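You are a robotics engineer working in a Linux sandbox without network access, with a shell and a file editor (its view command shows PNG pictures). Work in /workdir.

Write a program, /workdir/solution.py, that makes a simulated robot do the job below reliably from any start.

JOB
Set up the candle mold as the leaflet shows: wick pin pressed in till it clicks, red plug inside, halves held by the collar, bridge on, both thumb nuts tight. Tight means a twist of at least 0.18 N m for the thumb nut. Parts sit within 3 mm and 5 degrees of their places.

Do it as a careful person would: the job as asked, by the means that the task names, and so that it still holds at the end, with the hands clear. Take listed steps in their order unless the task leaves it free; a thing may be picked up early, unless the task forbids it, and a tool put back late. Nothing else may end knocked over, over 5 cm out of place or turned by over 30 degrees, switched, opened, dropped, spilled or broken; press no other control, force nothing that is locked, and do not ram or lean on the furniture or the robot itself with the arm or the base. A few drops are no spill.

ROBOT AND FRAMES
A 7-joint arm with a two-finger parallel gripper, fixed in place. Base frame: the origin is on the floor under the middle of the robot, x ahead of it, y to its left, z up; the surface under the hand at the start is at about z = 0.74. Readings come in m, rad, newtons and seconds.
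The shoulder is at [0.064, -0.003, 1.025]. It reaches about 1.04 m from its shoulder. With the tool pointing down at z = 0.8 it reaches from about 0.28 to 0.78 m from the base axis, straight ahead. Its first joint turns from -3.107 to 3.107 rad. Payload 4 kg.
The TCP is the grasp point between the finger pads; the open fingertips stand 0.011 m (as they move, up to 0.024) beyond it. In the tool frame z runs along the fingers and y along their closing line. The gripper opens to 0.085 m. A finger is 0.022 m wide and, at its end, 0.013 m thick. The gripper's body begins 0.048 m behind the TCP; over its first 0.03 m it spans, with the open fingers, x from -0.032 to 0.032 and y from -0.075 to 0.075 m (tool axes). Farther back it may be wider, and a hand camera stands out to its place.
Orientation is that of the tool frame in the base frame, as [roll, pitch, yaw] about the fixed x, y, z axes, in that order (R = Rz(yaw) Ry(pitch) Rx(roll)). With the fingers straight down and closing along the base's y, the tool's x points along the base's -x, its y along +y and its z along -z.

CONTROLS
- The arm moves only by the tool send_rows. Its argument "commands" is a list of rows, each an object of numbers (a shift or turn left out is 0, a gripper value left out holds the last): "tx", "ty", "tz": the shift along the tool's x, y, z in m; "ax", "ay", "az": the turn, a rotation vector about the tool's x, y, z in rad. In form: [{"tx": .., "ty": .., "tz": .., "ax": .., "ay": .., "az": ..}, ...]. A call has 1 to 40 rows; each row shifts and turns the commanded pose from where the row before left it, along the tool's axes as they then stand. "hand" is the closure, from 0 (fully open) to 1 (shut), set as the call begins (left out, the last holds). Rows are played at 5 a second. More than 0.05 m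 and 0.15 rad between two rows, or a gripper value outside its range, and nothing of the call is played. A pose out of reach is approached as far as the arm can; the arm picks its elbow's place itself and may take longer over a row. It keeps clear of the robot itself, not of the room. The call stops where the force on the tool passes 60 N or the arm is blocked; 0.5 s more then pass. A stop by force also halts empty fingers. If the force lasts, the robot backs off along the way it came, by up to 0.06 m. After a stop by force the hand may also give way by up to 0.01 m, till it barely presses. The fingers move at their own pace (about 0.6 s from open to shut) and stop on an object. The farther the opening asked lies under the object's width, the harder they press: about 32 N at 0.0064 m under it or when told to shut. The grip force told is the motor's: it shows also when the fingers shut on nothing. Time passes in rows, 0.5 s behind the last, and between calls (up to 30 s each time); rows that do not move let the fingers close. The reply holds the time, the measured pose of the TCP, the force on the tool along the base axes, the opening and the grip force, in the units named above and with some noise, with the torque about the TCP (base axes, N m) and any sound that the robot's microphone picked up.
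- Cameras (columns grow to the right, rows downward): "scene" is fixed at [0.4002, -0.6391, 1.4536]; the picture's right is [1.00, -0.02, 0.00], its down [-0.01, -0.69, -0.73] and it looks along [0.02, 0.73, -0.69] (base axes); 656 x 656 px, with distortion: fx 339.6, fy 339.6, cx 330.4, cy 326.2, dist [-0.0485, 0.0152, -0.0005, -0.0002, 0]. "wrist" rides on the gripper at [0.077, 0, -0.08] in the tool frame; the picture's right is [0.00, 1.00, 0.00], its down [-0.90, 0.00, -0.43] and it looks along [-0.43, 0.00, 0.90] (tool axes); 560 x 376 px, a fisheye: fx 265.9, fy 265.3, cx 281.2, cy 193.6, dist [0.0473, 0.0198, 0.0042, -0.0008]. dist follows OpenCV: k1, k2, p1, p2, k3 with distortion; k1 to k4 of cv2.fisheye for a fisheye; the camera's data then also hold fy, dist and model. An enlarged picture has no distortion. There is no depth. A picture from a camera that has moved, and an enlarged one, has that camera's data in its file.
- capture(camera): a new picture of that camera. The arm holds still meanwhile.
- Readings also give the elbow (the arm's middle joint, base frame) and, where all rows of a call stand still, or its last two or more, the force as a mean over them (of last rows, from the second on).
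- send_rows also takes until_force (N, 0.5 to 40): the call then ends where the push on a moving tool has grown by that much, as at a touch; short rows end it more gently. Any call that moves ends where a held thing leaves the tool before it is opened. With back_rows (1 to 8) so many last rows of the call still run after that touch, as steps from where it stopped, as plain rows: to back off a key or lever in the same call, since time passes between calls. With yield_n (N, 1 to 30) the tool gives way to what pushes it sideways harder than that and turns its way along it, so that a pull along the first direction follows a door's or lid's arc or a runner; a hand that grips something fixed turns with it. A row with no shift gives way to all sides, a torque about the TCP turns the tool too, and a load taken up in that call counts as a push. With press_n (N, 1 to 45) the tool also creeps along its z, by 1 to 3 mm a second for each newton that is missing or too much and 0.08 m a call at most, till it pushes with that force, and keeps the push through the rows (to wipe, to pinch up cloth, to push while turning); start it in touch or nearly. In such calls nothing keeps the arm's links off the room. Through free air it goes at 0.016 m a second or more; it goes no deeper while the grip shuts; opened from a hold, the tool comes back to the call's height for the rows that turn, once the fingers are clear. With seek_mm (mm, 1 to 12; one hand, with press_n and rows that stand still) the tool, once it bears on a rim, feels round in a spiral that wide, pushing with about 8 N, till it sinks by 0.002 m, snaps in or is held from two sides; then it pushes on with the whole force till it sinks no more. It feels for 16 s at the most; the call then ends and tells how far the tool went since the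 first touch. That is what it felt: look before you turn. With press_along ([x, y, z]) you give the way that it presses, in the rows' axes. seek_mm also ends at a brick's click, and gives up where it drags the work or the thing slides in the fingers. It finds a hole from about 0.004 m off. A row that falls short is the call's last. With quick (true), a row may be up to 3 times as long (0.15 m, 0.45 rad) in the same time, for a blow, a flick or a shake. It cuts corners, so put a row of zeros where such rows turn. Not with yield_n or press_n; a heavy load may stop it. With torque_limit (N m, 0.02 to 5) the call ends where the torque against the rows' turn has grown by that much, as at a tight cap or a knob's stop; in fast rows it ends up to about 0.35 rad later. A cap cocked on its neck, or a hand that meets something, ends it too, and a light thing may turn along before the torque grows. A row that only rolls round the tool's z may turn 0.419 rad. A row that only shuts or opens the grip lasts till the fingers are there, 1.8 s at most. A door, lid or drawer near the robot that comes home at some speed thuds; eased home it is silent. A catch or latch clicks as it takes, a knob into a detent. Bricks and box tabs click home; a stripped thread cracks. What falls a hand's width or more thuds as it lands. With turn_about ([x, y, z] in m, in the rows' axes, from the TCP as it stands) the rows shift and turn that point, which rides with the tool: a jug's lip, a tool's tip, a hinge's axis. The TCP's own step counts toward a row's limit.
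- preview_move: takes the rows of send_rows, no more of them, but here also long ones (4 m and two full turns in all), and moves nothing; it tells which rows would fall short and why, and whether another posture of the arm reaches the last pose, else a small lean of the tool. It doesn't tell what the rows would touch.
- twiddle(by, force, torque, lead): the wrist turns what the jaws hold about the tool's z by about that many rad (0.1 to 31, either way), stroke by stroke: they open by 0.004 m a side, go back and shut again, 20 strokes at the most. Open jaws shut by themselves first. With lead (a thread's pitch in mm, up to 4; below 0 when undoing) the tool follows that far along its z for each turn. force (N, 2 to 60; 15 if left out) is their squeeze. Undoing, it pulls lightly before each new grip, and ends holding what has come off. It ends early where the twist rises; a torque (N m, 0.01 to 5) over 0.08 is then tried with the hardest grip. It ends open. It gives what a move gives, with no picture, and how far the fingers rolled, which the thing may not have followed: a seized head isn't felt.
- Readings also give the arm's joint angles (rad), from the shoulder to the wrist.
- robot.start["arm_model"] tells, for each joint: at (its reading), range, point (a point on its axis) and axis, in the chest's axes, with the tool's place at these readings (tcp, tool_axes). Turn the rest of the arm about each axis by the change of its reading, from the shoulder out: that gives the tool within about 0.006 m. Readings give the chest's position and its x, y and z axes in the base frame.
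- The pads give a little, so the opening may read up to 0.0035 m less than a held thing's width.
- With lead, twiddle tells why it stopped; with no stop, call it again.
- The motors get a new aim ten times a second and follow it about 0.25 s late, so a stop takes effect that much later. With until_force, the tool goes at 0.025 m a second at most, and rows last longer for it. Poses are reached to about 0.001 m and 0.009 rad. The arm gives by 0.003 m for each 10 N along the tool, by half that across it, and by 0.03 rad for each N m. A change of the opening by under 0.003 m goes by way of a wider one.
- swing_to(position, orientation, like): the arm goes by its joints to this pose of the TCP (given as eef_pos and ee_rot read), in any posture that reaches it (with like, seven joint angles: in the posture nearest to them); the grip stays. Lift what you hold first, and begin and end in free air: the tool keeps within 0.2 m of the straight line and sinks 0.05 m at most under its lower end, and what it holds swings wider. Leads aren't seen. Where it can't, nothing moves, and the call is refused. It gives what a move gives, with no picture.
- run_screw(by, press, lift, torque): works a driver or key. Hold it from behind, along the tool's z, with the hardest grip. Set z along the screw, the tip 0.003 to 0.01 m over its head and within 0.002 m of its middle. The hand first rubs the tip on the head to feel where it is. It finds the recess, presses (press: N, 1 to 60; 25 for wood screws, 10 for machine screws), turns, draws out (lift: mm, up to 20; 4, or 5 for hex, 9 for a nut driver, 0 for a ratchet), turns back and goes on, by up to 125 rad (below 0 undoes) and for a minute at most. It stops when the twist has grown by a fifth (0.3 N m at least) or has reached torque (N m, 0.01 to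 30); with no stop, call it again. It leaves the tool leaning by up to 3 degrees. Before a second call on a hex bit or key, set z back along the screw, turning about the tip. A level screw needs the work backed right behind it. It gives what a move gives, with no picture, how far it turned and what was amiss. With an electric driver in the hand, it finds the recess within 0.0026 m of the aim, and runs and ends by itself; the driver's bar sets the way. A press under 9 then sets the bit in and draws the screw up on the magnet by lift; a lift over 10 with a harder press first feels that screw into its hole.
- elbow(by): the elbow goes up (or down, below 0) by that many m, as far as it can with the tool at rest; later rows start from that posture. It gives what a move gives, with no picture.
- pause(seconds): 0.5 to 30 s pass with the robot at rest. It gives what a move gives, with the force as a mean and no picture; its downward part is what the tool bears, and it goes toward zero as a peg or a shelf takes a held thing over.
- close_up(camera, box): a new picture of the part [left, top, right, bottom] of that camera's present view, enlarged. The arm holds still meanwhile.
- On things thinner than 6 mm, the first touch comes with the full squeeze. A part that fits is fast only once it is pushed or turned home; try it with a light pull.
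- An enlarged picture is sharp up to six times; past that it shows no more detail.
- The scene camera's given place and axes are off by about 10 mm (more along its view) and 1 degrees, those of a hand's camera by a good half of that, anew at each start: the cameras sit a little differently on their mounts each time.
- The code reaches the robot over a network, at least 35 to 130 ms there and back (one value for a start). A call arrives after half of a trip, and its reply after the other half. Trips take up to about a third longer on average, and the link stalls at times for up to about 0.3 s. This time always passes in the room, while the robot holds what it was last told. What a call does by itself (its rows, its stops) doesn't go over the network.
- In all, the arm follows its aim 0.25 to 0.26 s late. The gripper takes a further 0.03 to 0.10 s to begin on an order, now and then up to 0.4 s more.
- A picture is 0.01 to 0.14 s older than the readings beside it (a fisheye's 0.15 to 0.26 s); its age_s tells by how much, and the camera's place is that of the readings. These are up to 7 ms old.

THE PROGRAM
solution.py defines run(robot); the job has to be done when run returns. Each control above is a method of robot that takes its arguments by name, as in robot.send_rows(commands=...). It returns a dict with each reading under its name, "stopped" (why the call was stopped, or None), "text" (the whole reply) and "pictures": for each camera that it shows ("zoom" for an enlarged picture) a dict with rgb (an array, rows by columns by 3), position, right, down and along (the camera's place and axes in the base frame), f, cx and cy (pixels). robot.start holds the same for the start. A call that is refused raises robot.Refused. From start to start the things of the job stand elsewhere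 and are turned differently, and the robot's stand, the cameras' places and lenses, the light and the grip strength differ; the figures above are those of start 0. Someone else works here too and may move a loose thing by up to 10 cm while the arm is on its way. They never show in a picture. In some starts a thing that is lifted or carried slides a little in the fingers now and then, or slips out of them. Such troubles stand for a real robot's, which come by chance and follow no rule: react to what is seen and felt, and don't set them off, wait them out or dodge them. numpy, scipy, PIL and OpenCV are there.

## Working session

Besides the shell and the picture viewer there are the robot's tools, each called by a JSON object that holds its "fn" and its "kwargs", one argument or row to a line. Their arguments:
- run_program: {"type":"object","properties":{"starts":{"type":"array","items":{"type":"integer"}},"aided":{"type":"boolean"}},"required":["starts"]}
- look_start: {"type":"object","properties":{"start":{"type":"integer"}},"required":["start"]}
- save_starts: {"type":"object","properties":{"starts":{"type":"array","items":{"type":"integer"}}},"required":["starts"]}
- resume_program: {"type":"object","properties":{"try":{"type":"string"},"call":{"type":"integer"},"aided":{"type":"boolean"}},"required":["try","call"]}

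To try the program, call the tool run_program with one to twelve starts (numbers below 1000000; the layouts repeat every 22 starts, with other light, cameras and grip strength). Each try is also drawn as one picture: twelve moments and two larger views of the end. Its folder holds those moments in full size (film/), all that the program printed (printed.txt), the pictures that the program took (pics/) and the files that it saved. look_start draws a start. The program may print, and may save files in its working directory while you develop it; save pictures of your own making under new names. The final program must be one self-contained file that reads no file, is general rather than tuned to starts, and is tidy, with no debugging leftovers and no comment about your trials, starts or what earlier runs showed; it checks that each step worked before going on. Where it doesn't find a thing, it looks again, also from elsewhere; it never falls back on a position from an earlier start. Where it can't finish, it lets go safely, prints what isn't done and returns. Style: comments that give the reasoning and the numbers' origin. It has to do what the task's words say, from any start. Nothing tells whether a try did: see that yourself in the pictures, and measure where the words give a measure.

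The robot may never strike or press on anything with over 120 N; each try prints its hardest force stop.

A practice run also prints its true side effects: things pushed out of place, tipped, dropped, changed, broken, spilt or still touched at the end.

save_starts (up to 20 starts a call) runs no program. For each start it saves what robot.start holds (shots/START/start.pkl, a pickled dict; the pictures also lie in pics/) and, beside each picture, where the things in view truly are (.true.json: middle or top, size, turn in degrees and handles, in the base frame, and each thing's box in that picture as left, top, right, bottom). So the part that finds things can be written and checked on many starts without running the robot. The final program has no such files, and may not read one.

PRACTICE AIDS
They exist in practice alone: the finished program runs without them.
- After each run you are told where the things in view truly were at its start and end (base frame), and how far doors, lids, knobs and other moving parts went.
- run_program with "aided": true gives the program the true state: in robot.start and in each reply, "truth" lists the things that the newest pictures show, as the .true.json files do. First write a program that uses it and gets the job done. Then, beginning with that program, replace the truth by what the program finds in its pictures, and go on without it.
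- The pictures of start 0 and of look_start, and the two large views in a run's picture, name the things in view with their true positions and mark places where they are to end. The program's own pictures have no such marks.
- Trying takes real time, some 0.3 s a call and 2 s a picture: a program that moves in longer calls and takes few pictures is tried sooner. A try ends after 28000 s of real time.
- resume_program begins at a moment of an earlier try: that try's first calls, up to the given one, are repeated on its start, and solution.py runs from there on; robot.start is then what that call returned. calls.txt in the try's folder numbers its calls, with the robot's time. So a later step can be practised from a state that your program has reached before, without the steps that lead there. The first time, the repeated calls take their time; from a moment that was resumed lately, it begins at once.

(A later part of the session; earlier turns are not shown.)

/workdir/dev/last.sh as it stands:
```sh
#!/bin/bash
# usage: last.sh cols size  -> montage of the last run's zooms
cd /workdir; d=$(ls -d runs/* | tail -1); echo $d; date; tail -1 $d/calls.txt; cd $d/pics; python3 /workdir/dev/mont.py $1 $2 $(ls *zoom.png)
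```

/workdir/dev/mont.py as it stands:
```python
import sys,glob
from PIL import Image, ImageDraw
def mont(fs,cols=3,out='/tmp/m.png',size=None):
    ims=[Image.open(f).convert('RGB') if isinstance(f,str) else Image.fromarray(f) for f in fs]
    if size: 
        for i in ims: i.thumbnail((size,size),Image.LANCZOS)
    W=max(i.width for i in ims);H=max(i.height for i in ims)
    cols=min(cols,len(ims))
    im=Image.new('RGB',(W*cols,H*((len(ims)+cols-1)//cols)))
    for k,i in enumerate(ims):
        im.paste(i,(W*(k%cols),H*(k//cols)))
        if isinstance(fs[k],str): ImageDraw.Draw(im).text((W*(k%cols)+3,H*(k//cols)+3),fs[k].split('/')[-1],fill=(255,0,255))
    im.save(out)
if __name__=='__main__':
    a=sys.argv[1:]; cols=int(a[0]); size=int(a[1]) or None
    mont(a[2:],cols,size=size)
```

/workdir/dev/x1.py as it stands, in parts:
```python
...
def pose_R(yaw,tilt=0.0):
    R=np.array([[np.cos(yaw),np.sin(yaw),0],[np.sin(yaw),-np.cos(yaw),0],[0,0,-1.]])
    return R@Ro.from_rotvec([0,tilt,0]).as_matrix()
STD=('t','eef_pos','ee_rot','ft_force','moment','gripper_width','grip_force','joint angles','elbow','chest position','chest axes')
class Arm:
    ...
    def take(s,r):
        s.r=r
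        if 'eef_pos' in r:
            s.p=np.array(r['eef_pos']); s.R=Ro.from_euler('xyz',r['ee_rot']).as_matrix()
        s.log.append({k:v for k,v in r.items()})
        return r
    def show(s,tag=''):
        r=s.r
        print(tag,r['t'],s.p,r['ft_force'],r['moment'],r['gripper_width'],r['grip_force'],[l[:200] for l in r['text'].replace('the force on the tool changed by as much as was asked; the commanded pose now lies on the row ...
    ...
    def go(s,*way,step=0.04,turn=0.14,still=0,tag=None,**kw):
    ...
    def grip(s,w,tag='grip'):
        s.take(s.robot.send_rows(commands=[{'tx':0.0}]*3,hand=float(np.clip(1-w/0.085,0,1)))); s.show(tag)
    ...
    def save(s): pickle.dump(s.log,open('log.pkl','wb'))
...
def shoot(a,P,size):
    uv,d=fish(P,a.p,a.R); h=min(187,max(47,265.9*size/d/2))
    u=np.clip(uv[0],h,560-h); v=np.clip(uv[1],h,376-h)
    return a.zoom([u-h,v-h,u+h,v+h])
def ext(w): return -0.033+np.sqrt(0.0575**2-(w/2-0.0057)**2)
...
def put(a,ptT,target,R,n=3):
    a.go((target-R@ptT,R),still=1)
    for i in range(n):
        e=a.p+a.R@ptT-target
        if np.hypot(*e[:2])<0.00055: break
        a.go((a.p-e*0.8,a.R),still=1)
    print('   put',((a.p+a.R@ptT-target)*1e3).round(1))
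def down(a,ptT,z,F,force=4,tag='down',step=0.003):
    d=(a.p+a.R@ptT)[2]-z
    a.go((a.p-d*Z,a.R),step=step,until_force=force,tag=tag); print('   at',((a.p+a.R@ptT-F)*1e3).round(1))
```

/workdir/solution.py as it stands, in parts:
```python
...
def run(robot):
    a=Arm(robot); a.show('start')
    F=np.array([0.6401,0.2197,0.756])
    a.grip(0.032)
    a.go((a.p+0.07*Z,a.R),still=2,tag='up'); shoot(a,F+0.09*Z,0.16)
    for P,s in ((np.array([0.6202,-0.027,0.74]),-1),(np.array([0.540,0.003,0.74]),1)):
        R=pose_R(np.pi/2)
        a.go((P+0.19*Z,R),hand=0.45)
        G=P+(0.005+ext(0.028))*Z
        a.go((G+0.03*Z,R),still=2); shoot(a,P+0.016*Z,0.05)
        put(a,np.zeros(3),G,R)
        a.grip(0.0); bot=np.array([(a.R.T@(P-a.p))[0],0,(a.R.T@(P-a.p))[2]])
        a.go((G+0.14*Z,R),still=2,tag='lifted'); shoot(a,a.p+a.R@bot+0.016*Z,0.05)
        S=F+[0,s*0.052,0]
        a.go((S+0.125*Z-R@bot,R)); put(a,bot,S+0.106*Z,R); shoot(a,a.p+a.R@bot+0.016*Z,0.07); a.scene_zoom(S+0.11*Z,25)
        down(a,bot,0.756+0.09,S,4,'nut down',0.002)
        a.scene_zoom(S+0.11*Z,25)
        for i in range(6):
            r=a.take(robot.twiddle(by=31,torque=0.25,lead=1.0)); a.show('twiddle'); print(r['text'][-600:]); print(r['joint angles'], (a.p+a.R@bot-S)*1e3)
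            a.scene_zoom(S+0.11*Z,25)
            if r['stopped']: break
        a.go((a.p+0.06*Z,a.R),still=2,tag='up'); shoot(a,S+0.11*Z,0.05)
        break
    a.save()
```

View /tmp/m.png

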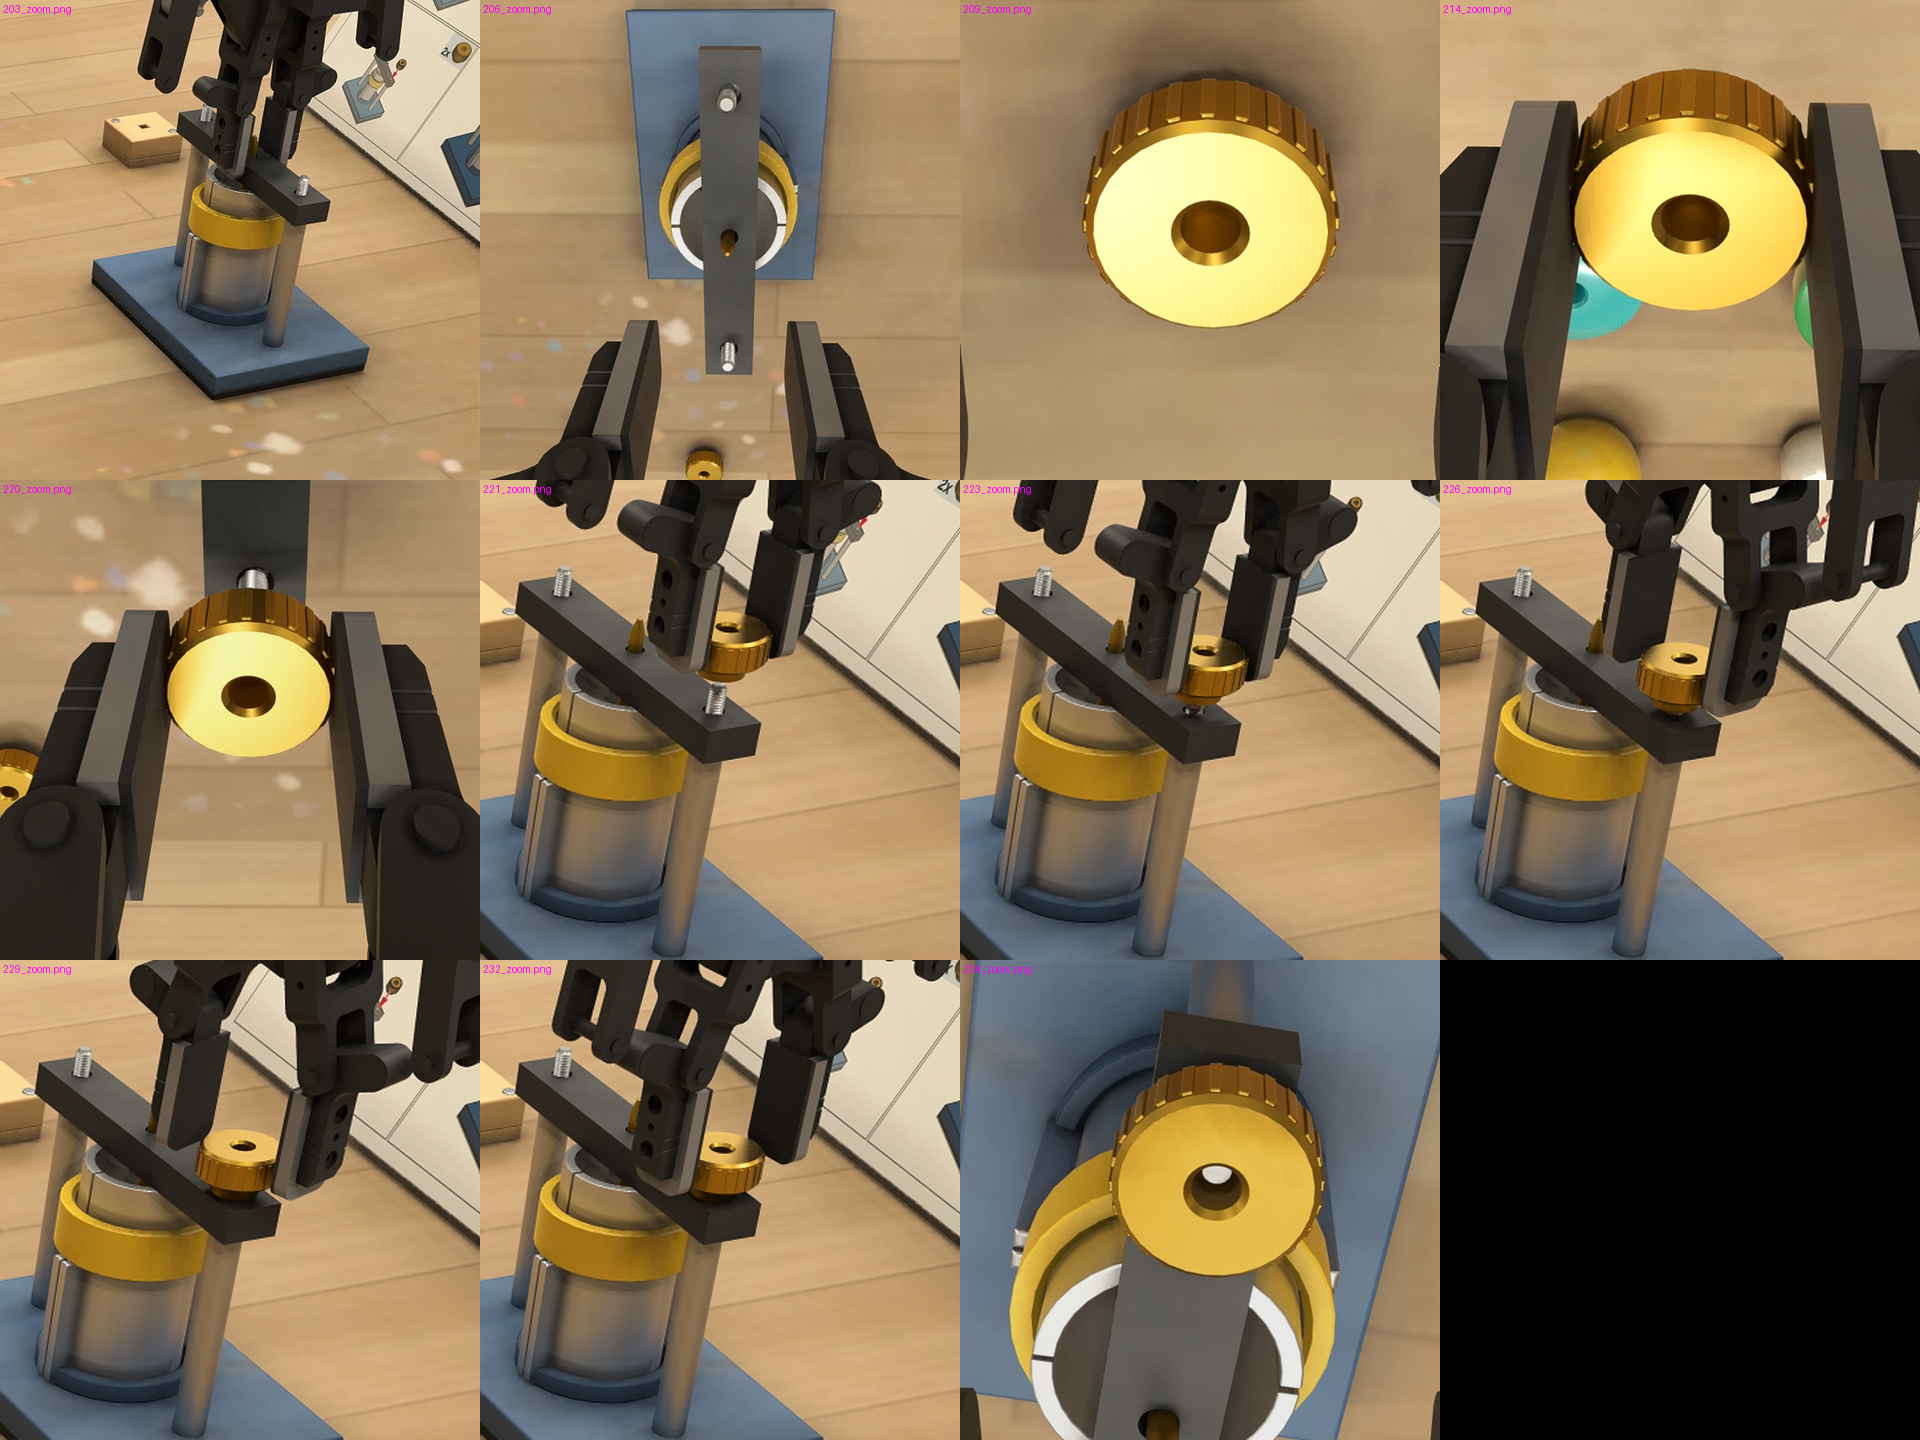

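```bash
cd /workdir; cat > dev/e10.py <<'EOF'
def run(robot):
    a=Arm(robot); a.show('start')
    F=np.array([0.6401,0.2197,0.756])
    def roll(ang,step,lead=0.001,**kw):
        n=int(np.ceil(abs(ang)/step))
        r=a.take(robot.send_rows(commands=[dict(az=ang/n,tz=lead*ang/n/2/np.pi)]*n+[{'tx':0.0}]*2,**kw)); a.show('roll'); print('     j7',r['joint angles'][6],r["joints allow a turn about the tool's z of"])
        return r
    P,s=np.array([0.540,0.003,0.74]),1
    R=pose_R(0)
    a.go((a.p+0.03*Z,R),(P+0.19*Z,R),hand=0.45)
    G=P+(0.006+ext(0.028))*Z
    a.go((G+0.03*Z,R),still=2)
    put(a,np.zeros(3),G,R)
    a.grip(0.0); bot=np.array([(a.R.T@(P-a.p))[0],0,(a.R.T@(P-a.p))[2]])
    a.go((G+0.14*Z,R),still=2,tag='lifted')
    S=F+[0,s*0.052,0]; R=pose_R(1.5)
    a.go((S+0.135*Z-R@bot,R));R=pose_R(3.0);a.go((S+0.125*Z-R@bot,R)); put(a,bot,S+0.106*Z,R)
    down(a,bot,0.756+0.09,S,4,'nut down',0.002)
    for i in range(9):
        try: r=roll(5.2,0.4,torque_limit=0.08)
        except Exception as e:
            print(e); r=roll(5.2,0.14,torque_limit=0.08)
        print((a.p+a.R@bot-S)*1e3)
        if r['stopped']: break
        a.grip(0.036); roll(-5.2,0.4,0); a.grip(0.0)
    a.grip(0.036); roll(-1,0.4,0); a.grip(0.0)
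    for i in range(14):
        r=roll(0.05,0.05)
        if abs(r['moment'][2])>0.35: break
    a.grip(0.036)
    a.go((a.p+0.06*Z,a.R),still=2,tag='up'); shoot(a,S+0.11*Z,0.05)
    a.save()
EOF
cat dev/x1.py dev/e10.py > solution.py
```

```text
(no output)
```

{"fn": "resume_program", "kwargs": {
  "try": "013_start2",
  "call": 193
}}

```text
start 2: the program ran to its end; ended at 557 s after 64 calls; force stops 0; side effects: none; picture: runs/014_start2/film.png
truly, at the start (base frame, m): mold plug middle [0.519, 0.32, 0.749], turned 5.0 degrees; mold half middle [0.767, 0.276, 0.78], turned 7.0 degrees; mold half middle [0.496, 0.427, 0.78], turned 174.0 degrees; mold collar middle [0.521, 0.144, 0.749], turned -87.0 degrees; wick bridge middle [0.74, 0.087, 0.746], turned 160.0 degrees; wick pin middle [0.709, 0.456, 0.804], turned 180.0 degrees; thumb nut middle [0.54, 0.003, 0.748], turned -38.0 degrees; thumb nut middle [0.62, -0.027, 0.748], turned -89.0 degrees; mold foot middle [0.64, 0.22, 0.799], turned -90.0 degrees
truly, at the end (base frame, m): mold half middle [0.64, 0.208, 0.796], turned -89.0 degrees; mold half middle [0.64, 0.231, 0.796], turned 91.0 degrees; mold collar middle [0.64, 0.22, 0.813], turned -87.0 degrees; wick bridge middle [0.641, 0.22, 0.842], turned -90.0 degrees; wick pin middle [0.64, 0.22, 0.802], turned 168.0 degrees; thumb nut middle [0.64, 0.272, 0.856], turned 172.0 degrees; thumb nut middle [0.64, 0.168, 0.856], turned -105.0 degrees; mold foot middle [0.64, 0.22, 0.799], turned -90.0 degrees; leaflet middle [0.943, 0.289, 0.873], turned -93.0 degrees
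rce: [-0.11, 0.67, 0.13]']
     j7 1.88 [5.411, -1.222]
grip 537.9 [0.6409 0.2712 0.8771] [1.2, 1.6, -0.4] [0.03, 0.01, -0.02] 0.0279 28.0 ['mean force: [0.73, 0.89, 0.05]']
roll 539.1 [0.6409 0.2712 0.877 ] [-0.3, 1.0, 0.4] [-0.02, -0.03, 0.08] 0.0279 27.9 ['mean force: [0.85, 1.97, 0.01]']
     j7 1.836 [5.411, -1.396]
roll 540.3 [0.6408 0.2711 0.877 ] [-0.6, 0.9, 0.3] [0.01, -0.02, 0.07] 0.0279 27.5 ['mean force: [0.28, 0.16, -0.12]']
     j7 1.789 [5.411, -1.396]
roll 541.4 [0.6408 0.2711 0.877 ] [-0.1, -0.4, 0.2] [0.0, -0.04, 0.07] 0.0279 28.2 ['mean force: [0.1, -0.05, 0.31]']
     j7 1.742 [5.411, -1.396]
roll 542.6 [0.6408 0.2711 0.877 ] [-0.4, 0.0, 0.7] [0.02, -0.04, 0.11] 0.0279 28.1 ['mean force: [0.04, -0.13, 0.49]']
     j7 1.695 [5.236, -1.396]
roll 543.8 [0.6408 0.271  0.877 ] [-1.3, -0.4, -0.5] [0.1, -0.07, 0.14] 0.0279 27.7 ['mean force: [-0.35, -0.28, 0.56]']
     j7 1.651 [5.236, -1.571]
roll 544.9 [0.6407 0.271  0.877 ] [-0.5, 0.0, -0.2] [0.05, -0.05, 0.17] 0.0279 27.7 ['mean force: [0.06, -0.36, 0.17]']
     j7 1.606 [5.236, -1.571]
roll 546.1 [0.6406 0.271  0.877 ] [0.2, -0.2, -0.7] [-0.06, 0.12, 0.11] 0.0279 27.9 ['mean force: [0.4, -0.17, 0.63]']
     j7 1.562 [5.061, -1.571]
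roll 547.3 [0.6406 0.271  0.877 ] [0.1, -0.2, 0.4] [0.01, -0.08, 0.12] 0.0279 27.7 ['mean force: [-0.01, -0.12, -0.01]']
     j7 1.513 [5.061, -1.745]
roll 548.4 [0.6405 0.2711 0.877 ] [-0.2, 0.5, -0.4] [-0.02, 0.06, 0.07] 0.0279 27.7 ['mean force: [-0.06, 0.18, -0.32]']
     j7 1.468 [5.061, -1.745]
roll 549.6 [0.6405 0.2709 0.877 ] [0.1, -0.5, 0.3] [-0.05, 0.1, 0.09] 0.0277 28.3 ['mean force: [0.16, 0.34, -0.05]']
     j7 1.421 [5.061, -1.745]
roll 550.8 [0.6406 0.2707 0.877 ] [0.3, 0.4, 0.1] [-0.01, -0.01, 0.1] 0.0277 27.9 ['mean force: [0.12, -0.16, 0.15]']
     j7 1.377 [4.887, -1.745]
roll 551.9 [0.6405 0.2708 0.877 ] [-0.8, -1.3, 0.1] [0.0, 0.13, 0.07] 0.0277 27.9 ['mean force: [0.31, -0.04, 0.08]']
     j7 1.333 [4.887, -1.92]
roll 553.1 [0.6405 0.2708 0.8769] [0.7, -0.8, -0.1] [0.03, -0.03, 0.22] 0.0277 28.2 ['mean force: [0.17, -0.03, 0.15]']
     j7 1.288 [4.887, -1.92]
roll 554.3 [0.6405 0.2707 0.8769] [0.8, -1.0, 0.8] [-0.01, 0.12, 0.12] 0.0277 27.8 ['mean force: [-0.56, -0.22, 0.43]']
     j7 1.244 [4.712, -1.92]
grip 555.6 [0.6405 0.2707 0.877 ] [-0.6, -0.4, 0.1] [0.01, -0.01, -0.02] 0.0369 0.0 ['mean force: [-0.01, -0.15, 0.02]']
up 557.0 [0.6402 0.2712 0.9364] [0.2, 0.5, -0.3] [-0.02, -0.02, 0.03] 0.0369 0.1 ['mean force: [-0.49, 0.01, 0.48]']
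```

```bash
cd /workdir; cat runs/014_start2/printed.txt | cut -c1-250
```

```text
start 398.2 [0.6413 0.1665 0.941 ] [-0.2, 0.0, 0.1] [-0.02, 0.0, -0.02] 0.0422 0.0 ['mean force: [-0.19, -0.02, 0.64]']
   put [ 0.1 -0.5  0. ]
grip 406.6 [0.5392 0.0029 0.7696] [-0.1, -1.3, -0.7] [-0.01, 0.01, 0.03] 0.0274 27.5 ['mean force: [-0.04, -0.37, 0.34]']
lifted 408.4 [0.5393 0.0023 0.9116] [0.6, 0.6, -0.3] [-0.02, -0.01, 0.03] 0.0274 27.9 ['mean force: [-0.51, 0.21, 0.32]']
   put [ 0.4  0.4 -0.5]
nut down 417.9 [0.6414 0.272  0.8872] [-1.4, -1.1, 0.5] [-0.01, 0.0, 0.0] 0.0274 27.4 ['stopped in row 5: touch']
   at [  0.4   0.4 101.6]
roll 423.6 [0.6409 0.2722 0.887 ] [-2.0, 0.2, 1.4] [0.01, 0.04, 0.0] 0.0274 28.0 ['mean force: [-0.75, -0.41, 0.85]']
     j7 -2.19 [0.873, -5.76]
[  0.3343  -0.2228 101.4019]
grip 424.9 [0.6409 0.2721 0.886 ] [0.0, 0.0, -0.2] [-0.04, 0.01, 0.01] 0.0362 0.1 ['mean force: [-0.04, -0.1, 0.24]']
roll 430.4 [0.6412 0.272  0.8859] [-0.6, 0.0, 0.9] [-0.02, 0.0, 0.01] 0.0362 0.1 ['mean force: [0.1, -0.15, 0.05]']
     j7 2.159 [5.76, -0.873]
grip 431.8 [0.6412 0.271  0.886 ] [0.0, -2.8, 0.6] [-0.03, 0.04, 0.01] 0.0281 27.6 ['mean force: [-0.82, -1.59, 0.67]']
roll 437.4 [0.6406 0.2723 0.8852] [-0.6, 1.6, 0.7] [0.07, 0.0, -0.04] 0.0281 27.5 ['mean force: [-1.25, 1.5, 0.21]']
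     j7 -2.236 [0.873, -5.76]
[-0.0079 -0.0191 99.6002]
grip 438.7 [0.6412 0.2712 0.8852] [0.3, 0.0, 0.5] [-0.01, -0.01, 0.02] 0.0357 0.1 ['mean force: [-0.02, 0.33, 0.11]']
roll 444.3 [0.6417 0.2715 0.8845] [0.4, -1.1, 0.0] [0.0, -0.01, 0.02] 0.0357 0.0 ['mean force: [-0.32, -0.5, 0.29]']
     j7 2.194 [5.76, -0.873]
grip 445.7 [0.6404 0.2713 0.8842] [-1.6, -1.9, -0.2] [-0.05, 0.05, 0.0] 0.0276 27.7 ['mean force: [-0.82, -1.44, 0.06]']
roll 451.2 [0.6403 0.2719 0.8832] [-3.8, -0.7, 0.1] [0.01, 0.0, -0.01] 0.0276 27.9 ['mean force: [-3.15, -1.25, 0.49]']
     j7 -2.197 [0.873, -5.76]
[-0.3576 -0.3826 97.6004]
grip 452.7 [0.6414 0.2714 0.8832] [0.0, -0.5, 0.6] [-0.03, -0.02, 0.05] 0.036 0.0 ['mean force: [-0.52, -0.32, 0.19]']
roll 458.3 [0.6416 0.2717 0.8833] [-0.5, 0.2, -0.4] [0.01, 0.03, 0.04] 0.036 0.2 ['mean force: [-0.18, -0.28, 0.32]']
     j7 2.21 [5.76, -0.873]
grip 459.6 [0.6414 0.2712 0.8831] [-0.5, -2.2, 0.5] [-0.06, 0.0, -0.03] 0.0276 27.9 ['mean force: [-0.43, -1.24, 0.36]']
roll 466.0 [0.6408 0.2724 0.8821] [-2.0, 2.1, -0.5] [0.0, 0.0, -0.01] 0.0276 27.9 ['mean force: [-1.57, 1.53, 0.08]']
     j7 -2.225 [0.873, -5.76]
[ 0.1727  0.0586 96.5011]
grip 467.4 [0.641  0.2714 0.8823] [0.2, -0.6, -0.2] [0.02, -0.03, 0.01] 0.0355 0.1 ['mean force: [-0.32, 0.51, 0.06]']
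roll 472.9 [0.6412 0.2719 0.8825] [-0.5, 0.5, -0.6] [0.02, 0.03, -0.03] 0.0355 0.1 ['mean force: [-0.18, 0.1, 0.21]']
     j7 2.159 [5.76, -0.873]
grip 474.3 [0.6411 0.2714 0.8826] [-0.7, -2.2, 0.7] [-0.03, 0.06, 0.0] 0.0275 27.7 ['mean force: [-0.49, -0.97, 0.41]']
roll 480.4 [0.6407 0.2723 0.8816] [-1.8, 1.3, 2.0] [0.06, 0.0, -0.01] 0.0275 27.7 ['mean force: [-1.51, 0.68, 2.03]']
     j7 -2.229 [0.873, -5.76]
[ 0.1561 -0.029  95.9994]
grip 481.8 [0.6407 0.2719 0.8811] [-0.6, -0.4, 0.6] [-0.03, -0.02, -0.01] 0.0354 0.1 ['mean force: [-0.14, 0.51, 0.68]']
roll 487.4 [0.642  0.2714 0.8809] [0.8, 1.1, -0.4] [0.01, -0.02, 0.0] 0.0354 0.1 ['mean force: [-0.19, 0.22, 0.35]']
     j7 2.201 [5.76, -0.873]
grip 488.7 [0.6419 0.2711 0.881 ] [-1.6, -0.5, 1.1] [-0.05, 0.01, -0.03] 0.028 28.1 ['mean force: [-0.01, -0.57, 0.31]']
roll 494.3 [0.641  0.2726 0.88  ] [0.8, 1.4, 1.4] [0.08, 0.03, -0.02] 0.028 27.6 ['mean force: [0.23, 0.75, 1.21]']
     j7 -2.222 [0.873, -5.76]
[ 0.4179  0.2622 94.4002]
grip 495.7 [0.6407 0.272  0.8796] [0.5, 0.7, 0.2] [-0.05, 0.0, 0.03] 0.0358 0.0 ['mean force: [0.2, 0.41, 0.45]']
roll 501.2 [0.6407 0.2718 0.8797] [1.1, -0.6, 0.0] [-0.01, 0.0, -0.03] 0.0358 0.1 ['mean force: [0.06, -0.34, 0.39]']
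     j7 2.157 [5.76, -0.873]
grip 502.6 [0.6406 0.2715 0.8799] [-0.9, -0.7, 1.1] [-0.05, -0.02, 0.02] 0.028 27.2 ['mean force: [-0.29, -0.52, 0.09]']
roll 508.2 [0.6404 0.2722 0.8792] [-4.7, -1.7, 0.8] [-0.07, 0.04, 0.03] 0.028 28.2 ['mean force: [-3.56, -1.82, 1.32]']
     j7 -2.218 [0.873, -5.76]
[-0.1346 -0.0624 93.5979]
grip 510.0 [0.6403 0.2722 0.8793] [-0.2, -0.6, 0.1] [0.03, 0.01, 0.0] 0.0364 0.1 ['mean force: [-0.02, -0.46, -0.04]']
roll 515.5 [0.6408 0.2718 0.8781] [-1.0, 0.4, -0.2] [-0.01, 0.02, -0.01] 0.0364 0.1 ['mean force: [-0.32, 0.06, -0.24]']
     j7 2.157 [5.76, -0.873]
grip 516.9 [0.6408 0.2713 0.8783] [0.1, -2.2, 0.2] [0.02, 0.05, 0.01] 0.0279 28.1 ['mean force: [-0.71, -1.05, 0.49]']
roll 522.5 [0.6409 0.2721 0.8773] [-3.1, -1.7, -0.2] [-0.04, 0.05, -0.03] 0.0279 27.9 ['mean force: [-3.9, -1.62, 0.04]']
     j7 -2.218 [0.873, -5.76]
[ 0.3059 -0.1922 91.6995]
grip 524.7 [0.6409 0.2722 0.8774] [-0.1, 0.1, 0.5] [0.0, 0.01, 0.02] 0.0357 0.1 ['mean force: [-0.23, -0.21, -0.05]']
roll 530.3 [0.6412 0.272  0.8769] [1.0, 0.0, -0.1] [0.02, -0.01, -0.01] 0.0357 0.1 ['mean force: [-0.06, 0.27, 0.14]']
     j7 2.155 [5.76, -0.873]
grip 531.6 [0.6412 0.2715 0.877 ] [-1.2, -1.2, 0.4] [-0.16, -0.03, 0.01] 0.0274 28.1 ['mean force: [-0.57, -1.11, 0.11]']
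roll 533.5 [0.6404 0.2709 0.8765] [-0.1, -0.5, 0.7] [-0.05, 0.1, -0.02] 0.0274 27.0 ['stopped in row 5: the torque grew by the amount asked; the commanded pose is now the measured one']
     j7 1.178 [4.712, -2.094]
[ 0.139   0.1695 90.9057]
grip 534.9 [0.6404 0.2709 0.8765] [0.0, 0.3, -0.1] [0.01, 0.01, 0.0] 0.0357 0.0 ['mean force: [0.02, 0.05, -0.06]']
roll 536.6 [0.6409 0.2705 0.8768] [0.6, -0.4, 0.6] [0.03, 0.02, -0.02] 0.0357 0.1 ['mean force: [-0.11, 0.67, 0.13]']
     j7 1.88 [5.411, -1.222]
grip 537.9 [0.6409 0.2712 0.8771] [1.2, 1.6, -0.4] [0.03, 0.01, -0.02] 0.0279 28.0 ['mean force: [0.73, 0.89, 0.05]']
roll 539.1 [0.6409 0.2712 0.877 ] [-0.3, 1.0, 0.4] [-0.02, -0.03, 0.08] 0.0279 27.9 ['mean force: [0.85, 1.97, 0.01]']
     j7 1.836 [5.411, -1.396]
roll 540.3 [0.6408 0.2711 0.877 ] [-0.6, 0.9, 0.3] [0.01, -0.02, 0.07] 0.0279 27.5 ['mean force: [0.28, 0.16, -0.12]']
     j7 1.789 [5.411, -1.396]
roll 541.4 [0.6408 0.2711 0.877 ] [-0.1, -0.4, 0.2] [0.0, -0.04, 0.07] 0.0279 28.2 ['mean force: [0.1, -0.05, 0.31]']
     j7 1.742 [5.411, -1.396]
roll 542.6 [0.6408 0.2711 0.877 ] [-0.4, 0.0, 0.7] [0.02, -0.04, 0.11] 0.0279 28.1 ['mean force: [0.04, -0.13, 0.49]']
     j7 1.695 [5.236, -1.396]
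roll 543.8 [0.6408 0.271  0.877 ] [-1.3, -0.4, -0.5] [0.1, -0.07, 0.14] 0.0279 27.7 ['mean force: [-0.35, -0.28, 0.56]']
     j7 1.651 [5.236, -1.571]
roll 544.9 [0.6407 0.271  0.877 ] [-0.5, 0.0, -0.2] [0.05, -0.05, 0.17] 0.0279 27.7 ['mean force: [0.06, -0.36, 0.17]']
     j7 1.606 [5.236, -1.571]
roll 546.1 [0.6406 0.271  0.877 ] [0.2, -0.2, -0.7] [-0.06, 0.12, 0.11] 0.0279 27.9 ['mean force: [0.4, -0.17, 0.63]']
     j7 1.562 [5.061, -1.571]
roll 547.3 [0.6406 0.271  0.877 ] [0.1, -0.2, 0.4] [0.01, -0.08, 0.12] 0.0279 27.7 ['mean force: [-0.01, -0.12, -0.01]']
     j7 1.513 [5.061, -1.745]
roll 548.4 [0.6405 0.2711 0.877 ] [-0.2, 0.5, -0.4] [-0.02, 0.06, 0.07] 0.0279 27.7 ['mean force: [-0.06, 0.18, -0.32]']
     j7 1.468 [5.061, -1.745]
roll 549.6 [0.6405 0.2709 0.877 ] [0.1, -0.5, 0.3] [-0.05, 0.1, 0.09] 0.0277 28.3 ['mean force: [0.16, 0.34, -0.05]']
     j7 1.421 [5.061, -1.745]
roll 550.8 [0.6406 0.2707 0.877 ] [0.3, 0.4, 0.1] [-0.01, -0.01, 0.1] 0.0277 27.9 ['mean force: [0.12, -0.16, 0.15]']
     j7 1.377 [4.887, -1.745]
roll 551.9 [0.6405 0.2708 0.877 ] [-0.8, -1.3, 0.1] [0.0, 0.13, 0.07] 0.0277 27.9 ['mean force: [0.31, -0.04, 0.08]']
     j7 1.333 [4.887, -1.92]
roll 553.1 [0.6405 0.2708 0.8769] [0.7, -0.8, -0.1] [0.03, -0.03, 0.22] 0.0277 28.2 ['mean force: [0.17, -0.03, 0.15]']
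     j7 1.288 [4.887, -1.92]
roll 554.3 [0.6405 0.2707 0.8769] [0.8, -1.0, 0.8] [-0.01, 0.12, 0.12] 0.0277 27.8 ['mean force: [-0.56, -0.22, 0.43]']
     j7 1.244 [4.712, -1.92]
grip 555.6 [0.6405 0.2707 0.877 ] [-0.6, -0.4, 0.1] [0.01, -0.01, -0.02] 0.0369 0.0 ['mean force: [-0.01, -0.15, 0.02]']
up 557.0 [0.6402 0.2712 0.9364] [0.2, 0.5, -0.3] [-0.02, -0.02, 0.03] 0.0369 0.1 ['mean force: [-0.49, 0.01, 0.48]']
```

```bash
cd /workdir; cat > dev/e11.py <<'EOF'
def run(robot):
    a=Arm(robot); a.show('start')
    F=np.array([0.6401,0.2197,0.756])
    def roll(ang,step,lead=0.001,**kw):
        n=int(np.ceil(abs(ang)/step))
        r=a.take(robot.send_rows(commands=[dict(az=ang/n,tz=lead*ang/n/2/np.pi)]*n+[{'tx':0.0}]*2,**kw)); print('roll',a.p,r['ee_rot'],r['moment'],r['gripper_width'],r['grip_force'],r['stopped'])
        return r
    S=F+[0,-0.052,0]; R=pose_R(0)
    a.go((S+0.18*Z,R),hand=0.5)
    G=S+(0.092+0.0055+ext(0.028))*Z
    put(a,np.zeros(3),G,R); a.grip(0); shoot(a,S+0.108*Z,0.04)
    for i in range(12):
        r=roll(0.03,0.05); shoot(a,S+0.108*Z,0.04)
        if abs(r['moment'][2])>0.45: break
    a.grip(0.036); shoot(a,S+0.108*Z,0.04)
    for tq in (0.3,0.45):
        r=a.take(robot.twiddle(by=2,torque=tq,lead=1.0)); a.show('twiddle'); shoot(a,S+0.108*Z,0.04)
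    a.save()
EOF
cat dev/x1.py dev/e11.py > solution.py
```

```text
(no output)
```

{"fn": "resume_program", "kwargs": {
  "try": "013_start2",
  "call": 193
}}

```text
start 2: the program ran to its end; ended at 442 s after 34 calls; force stops 0; side effects: none; picture: runs/015_start2/film.png
truly, at the start (base frame, m): mold plug middle [0.519, 0.32, 0.749], turned 5.0 degrees; mold half middle [0.767, 0.276, 0.78], turned 7.0 degrees; mold half middle [0.496, 0.427, 0.78], turned 174.0 degrees; mold collar middle [0.521, 0.144, 0.749], turned -87.0 degrees; wick bridge middle [0.74, 0.087, 0.746], turned 160.0 degrees; wick pin middle [0.709, 0.456, 0.804], turned 180.0 degrees; thumb nut middle [0.54, 0.003, 0.748], turned -38.0 degrees; thumb nut middle [0.62, -0.027, 0.748], turned -89.0 degrees; mold foot middle [0.64, 0.22, 0.799], turned -90.0 degrees
truly, at the end (base frame, m): mold half middle [0.64, 0.207, 0.796], turned -89.0 degrees; mold half middle [0.64, 0.231, 0.796], turned 91.0 degrees; mold collar middle [0.64, 0.219, 0.813], turned -87.0 degrees; wick bridge middle [0.64, 0.22, 0.842], turned -90.0 degrees; thumb nut middle [0.54, 0.003, 0.748], turned -38.0 degrees; thumb nut middle [0.64, 0.167, 0.856], turned -111.0 degrees; mold foot middle [0.64, 0.219, 0.799], turned -90.0 degrees; leaflet middle [0.943, 0.289, 0.873], turned -93.0 degrees; clay bowl bead middle [0.67, -0.185, 0.751], turned -70.0 degrees; clay wheel bead middle [0.58, -0.185, 0.748], turned -70.0 degrees; clay bird middle [0.735, -0.23, 0.763], turned -90.0 degrees
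start 398.2 [0.6413 0.1665 0.941 ] [-0.2, 0.0, 0.1] [-0.02, 0.0, -0.02] 0.0422 0.0 ['mean force: [-0.19, -0.02, 0.64]']
   put [ 0.3  0.3 -0.6]
grip 403.2 [0.6404 0.1675 0.877 ] [-0.9, -2.5, 1.3] [-0.01, 0.03, -0.02] 0.0274 27.9 ['mean force: [-0.94, -1.46, 0.14]']
roll [0.6406 0.1675 0.877 ] [3.138, -0.002, -0.03] [0.0, 0.0, 0.15] 0.0274 27.4 None
roll [0.6408 0.167  0.8771] [-3.142, -0.004, -0.059] [-0.18, 0.02, 0.21] 0.0274 28.2 None
roll [0.6408 0.167  0.8771] [-3.142, -0.003, -0.087] [0.15, 0.0, 0.12] 0.0274 27.8 None
roll [0.6408 0.1669 0.8771] [-3.141, -0.003, -0.119] [0.01, 0.03, 0.14] 0.0274 27.6 None
roll [0.6409 0.1669 0.877 ] [3.14, -0.002, -0.146] [-0.01, 0.05, 0.19] 0.0274 27.5 None
roll [0.6408 0.167  0.8771] [3.138, -0.003, -0.174] [-0.11, -0.1, 0.29] 0.0274 28.0 None
roll [0.641  0.1669 0.877 ] [3.136, -0.003, -0.204] [-0.07, 0.06, 0.23] 0.0274 27.8 None
roll [0.6409 0.1668 0.8771] [3.142, -0.007, -0.237] [0.03, -0.1, 0.3] 0.0281 27.5 None
roll [0.6407 0.1669 0.8771] [3.14, 0.0, -0.271] [-0.1, 0.03, 0.21] 0.0281 27.5 None
roll [0.6409 0.1668 0.877 ] [3.14, -0.002, -0.298] [-0.01, 0.03, 0.16] 0.0281 28.0 None
roll [0.6407 0.1669 0.8771] [3.138, 0.0, -0.332] [0.16, -0.06, 0.11] 0.0281 27.4 None
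roll [0.6409 0.1667 0.8771] [3.14, 0.0, -0.356] [-0.14, 0.06, 0.18] 0.0281 27.7 None
grip 420.0 [0.6408 0.1673 0.8775] [0.7, -0.5, 0.1] [0.0, -0.02, 0.03] 0.036 0.1 ['mean force: [-0.09, -0.86, -0.6]']
twiddle 432.3 [0.6404 0.1668 0.8776] [-0.5, 0.2, -0.4] [0.01, 0.03, 0.04] 0.0431 0.0 ['mean force: [-0.14, -0.1, 0.07]', 'fingers rolled: 0.035', 'strokes: 2', 'stopped: the twist at the wrist rose to the torque asked for']
twiddle 441.5 [0.6395 0.1674 0.8777] [0.1, 0.2, -0.5] [-0.02, -0.04, 0.03] 0.0421 0.1 ['mean force: [-0.06, 0.09, 0.11]', 'fingers rolled: 2.007', 'strokes: 2']
```

```bash
cd /workdir; bash dev/last.sh 6 320
```

```text
runs/015_start2
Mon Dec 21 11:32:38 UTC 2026
227 441.6 s close_up
```

View /tmp/m.png

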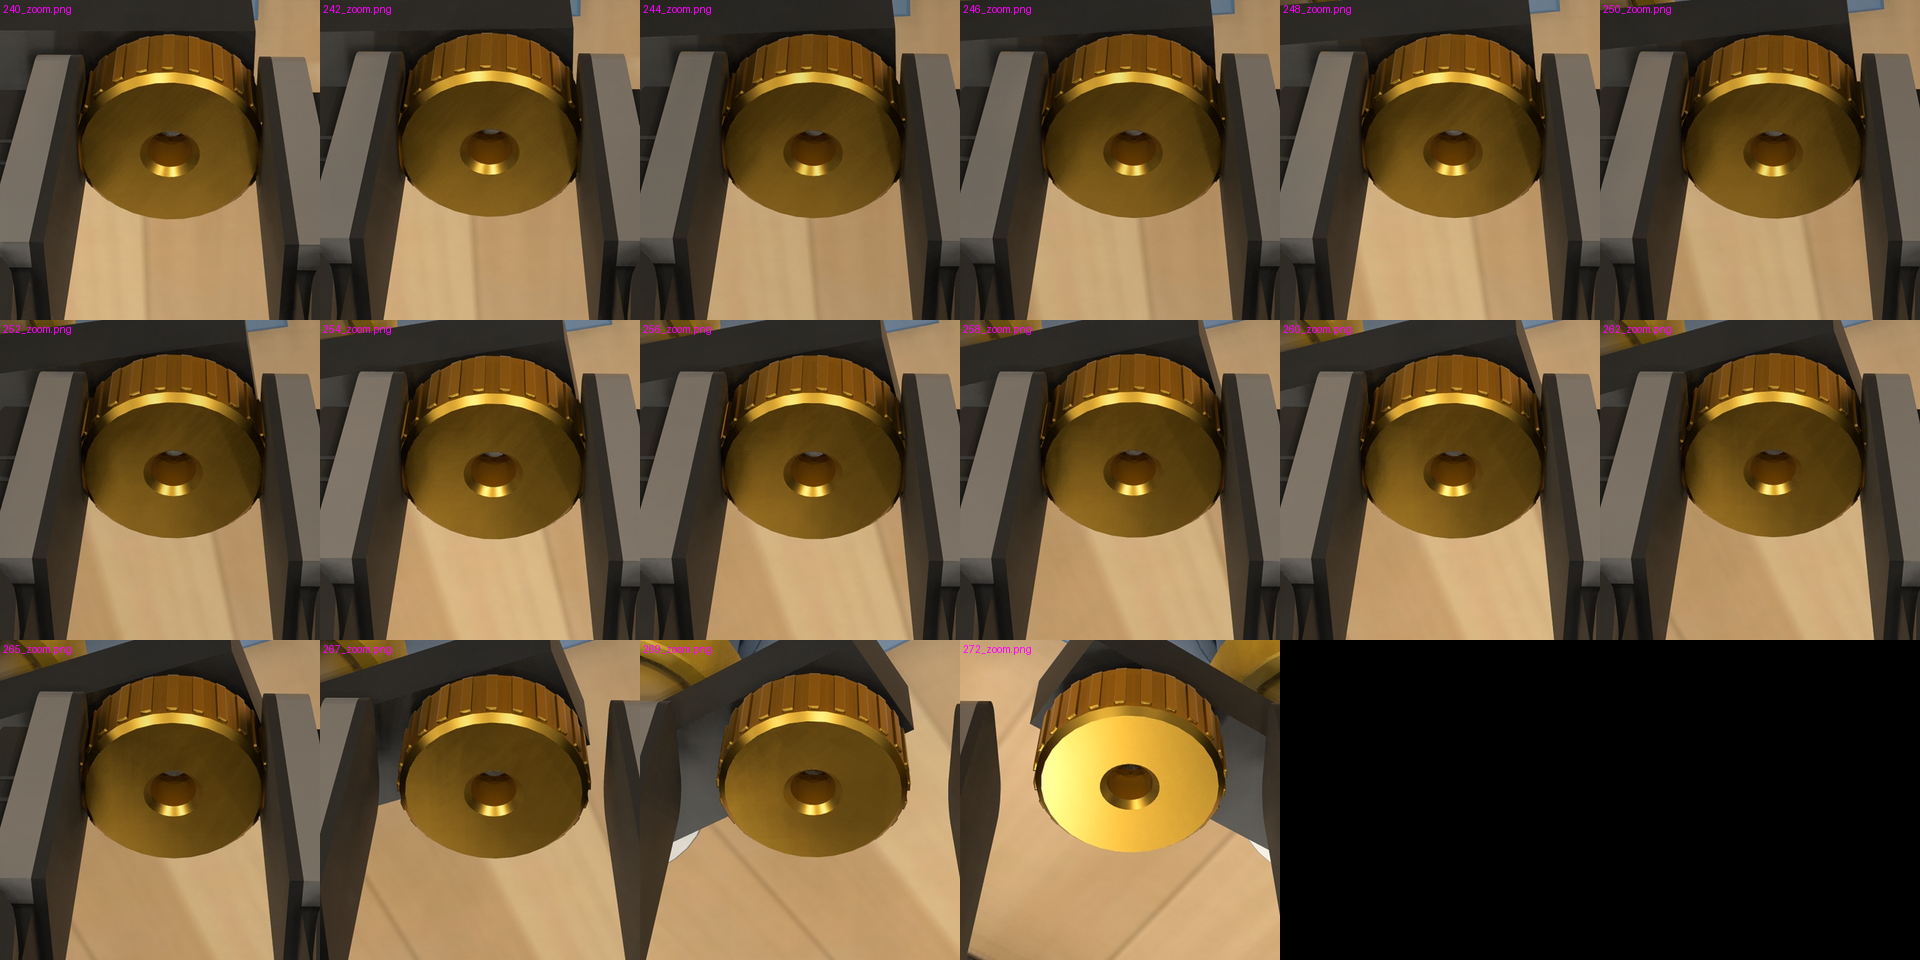

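```bash
cd /workdir; cat > dev/e12.py <<'EOF'
def run(robot):
    a=Arm(robot); a.show('start')
    F=np.array([0.6401,0.2197,0.756])
    def tr():
        r=shoot(a,S+0.108*Z,0.04); print('   TRUTH',[(t['name'],t['centre'],t['yaw']) for t in r['truth'] if 'nut' in t['name'] or 'foot' in t['name']])
    def roll(ang,step,lead=0.001,**kw):
        n=int(np.ceil(abs(ang)/step))
        r=a.take(robot.send_rows(commands=[dict(az=ang/n,tz=lead*ang/n/2/np.pi)]*n+[{'tx':0.0}]*2,**kw)); print('roll',a.p,r['ee_rot'],r['moment'],r['gripper_width'],r['grip_force'],r['stopped'])
        return r
    S=F+[0,-0.052,0]; R=pose_R(0)
    a.go((S+0.18*Z,R),hand=0.5)
    G=S+(0.092+0.0055+ext(0.028))*Z
    put(a,np.zeros(3),G,R); tr(); a.grip(0)
    roll(-1.5,0.1); tr()
    for tq in (0.05,0.1,0.14,0.18,0.22,0.26,0.3,0.35):
        r=a.take(robot.twiddle(by=2,torque=tq,lead=1.0)); a.show('twiddle %.2f'%tq); tr()
    a.save()
EOF
cat dev/x1.py dev/e12.py > solution.py
```

```text
(no output)
```

{"fn": "resume_program", "kwargs": {
  "try": "013_start2",
  "call": 193,
  "aided": true
}}

```text
start 2: the program ran to its end; ended at 512 s after 22 calls; force stops 0; side effects: none; picture: runs/016_start2/film.png
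truly, at the start (base frame, m): mold plug middle [0.519, 0.32, 0.749], turned 5.0 degrees; mold half middle [0.767, 0.276, 0.78], turned 7.0 degrees; mold half middle [0.496, 0.427, 0.78], turned 174.0 degrees; mold collar middle [0.521, 0.144, 0.749], turned -87.0 degrees; wick bridge middle [0.74, 0.087, 0.746], turned 160.0 degrees; wick pin middle [0.709, 0.456, 0.804], turned 180.0 degrees; thumb nut middle [0.54, 0.003, 0.748], turned -38.0 degrees; thumb nut middle [0.62, -0.027, 0.748], turned -89.0 degrees; mold foot middle [0.64, 0.22, 0.799], turned -90.0 degrees
truly, at the end (base frame, m): mold half middle [0.64, 0.207, 0.796], turned -89.0 degrees; mold half middle [0.64, 0.231, 0.796], turned 91.0 degrees; mold collar middle [0.64, 0.219, 0.813], turned -87.0 degrees; wick bridge middle [0.64, 0.22, 0.842], turned -90.0 degrees; wick pin middle [0.64, 0.219, 0.802], turned 168.0 degrees; thumb nut middle [0.54, 0.003, 0.748], turned -38.0 degrees; thumb nut middle [0.64, 0.167, 0.856], turned -112.0 degrees; mold foot middle [0.64, 0.219, 0.799], turned -90.0 degrees; leaflet middle [0.943, 0.289, 0.873], turned -93.0 degrees; clay bowl bead middle [0.67, -0.185, 0.751], turned -70.0 degrees; clay wheel bead middle [0.58, -0.185, 0.748], turned -70.0 degrees; clay bird middle [0.735, -0.23, 0.763], turned -90.0 degrees
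.8775] [0.1, -0.9, 0.1] [0.02, -0.02, 0.0] 0.0418 0.0 ['mean force: [0.31, 0.07, 0.0]', 'fingers rolled: 0.035', 'strokes: 2', 'stopped: the twist at the wrist rose to the torque asked for']
   TRUTH [('thumb nut', [0.54, 0.003, 0.748], -38.0), ('thumb nut', [0.64, 0.167, 0.856], -96.0), ('mold foot', [0.64, 0.219, 0.799], -90.0)]
twiddle 0.14 443.6 [0.639  0.1673 0.8776] [-0.4, 0.1, -0.3] [0.01, 0.01, 0.0] 0.0418 0.0 ['mean force: [-0.1, -0.2, -0.08]', 'fingers rolled: 0.035', 'strokes: 2', 'stopped: the twist at the wrist rose to the torque asked for']
   TRUTH [('thumb nut', [0.54, 0.003, 0.748], -38.0), ('thumb nut', [0.64, 0.167, 0.856], -99.0), ('mold foot', [0.64, 0.219, 0.799], -90.0)]
twiddle 0.18 455.3 [0.6387 0.1674 0.8778] [-0.8, -0.2, 0.0] [-0.01, 0.0, -0.02] 0.0418 0.0 ['mean force: [-0.19, -0.03, -0.09]', 'fingers rolled: 0.017', 'strokes: 2', 'stopped: the twist at the wrist rose to the torque asked for']
   TRUTH [('thumb nut', [0.54, 0.003, 0.748], -38.0), ('thumb nut', [0.64, 0.167, 0.856], -108.0), ('mold foot', [0.64, 0.219, 0.799], -90.0)]
twiddle 0.22 466.6 [0.6386 0.1674 0.8778] [-1.2, 0.3, 0.3] [0.01, 0.01, 0.0] 0.0418 0.0 ['mean force: [-0.04, 0.07, -0.03]', 'fingers rolled: 0.035', 'strokes: 2', 'stopped: the twist at the wrist rose to the torque asked for']
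   TRUTH [('thumb nut', [0.54, 0.003, 0.748], -38.0), ('thumb nut', [0.64, 0.167, 0.856], -109.0), ('mold foot', [0.64, 0.219, 0.799], -90.0)]
twiddle 0.26 477.9 [0.6382 0.1675 0.8779] [0.4, -0.4, 0.1] [0.03, -0.02, 0.0] 0.0422 0.1 ['mean force: [-0.36, 0.1, 0.07]', 'fingers rolled: 0.017', 'strokes: 2', 'stopped: the twist at the wrist rose to the torque asked for']
   TRUTH [('thumb nut', [0.54, 0.003, 0.748], -38.0), ('thumb nut', [0.64, 0.167, 0.856], -110.0), ('mold foot', [0.64, 0.219, 0.799], -90.0)]
twiddle 0.30 494.9 [0.6399 0.1674 0.8779] [-0.6, 1.0, -0.5] [0.02, 0.03, 0.02] 0.0416 0.0 ['mean force: [0.1, 0.16, 0.12]', 'fingers rolled: 2.007', 'strokes: 3']
   TRUTH [('thumb nut', [0.54, 0.003, 0.748], -38.0), ('thumb nut', [0.64, 0.167, 0.856], -111.0), ('mold foot', [0.64, 0.219, 0.799], -90.0)]
twiddle 0.35 512.3 [0.6403 0.1676 0.8781] [-0.3, -0.4, -0.2] [0.03, 0.03, -0.01] 0.0421 0.0 ['mean force: [-0.1, -0.11, -0.13]', 'fingers rolled: 0.367', 'strokes: 2', 'stopped: the twist at the wrist rose to the torque asked for']
   TRUTH [('thumb nut', [0.54, 0.003, 0.748], -38.0), ('thumb nut', [0.64, 0.167, 0.856], -112.0), ('mold foot', [0.64, 0.219, 0.799], -90.0)]
```

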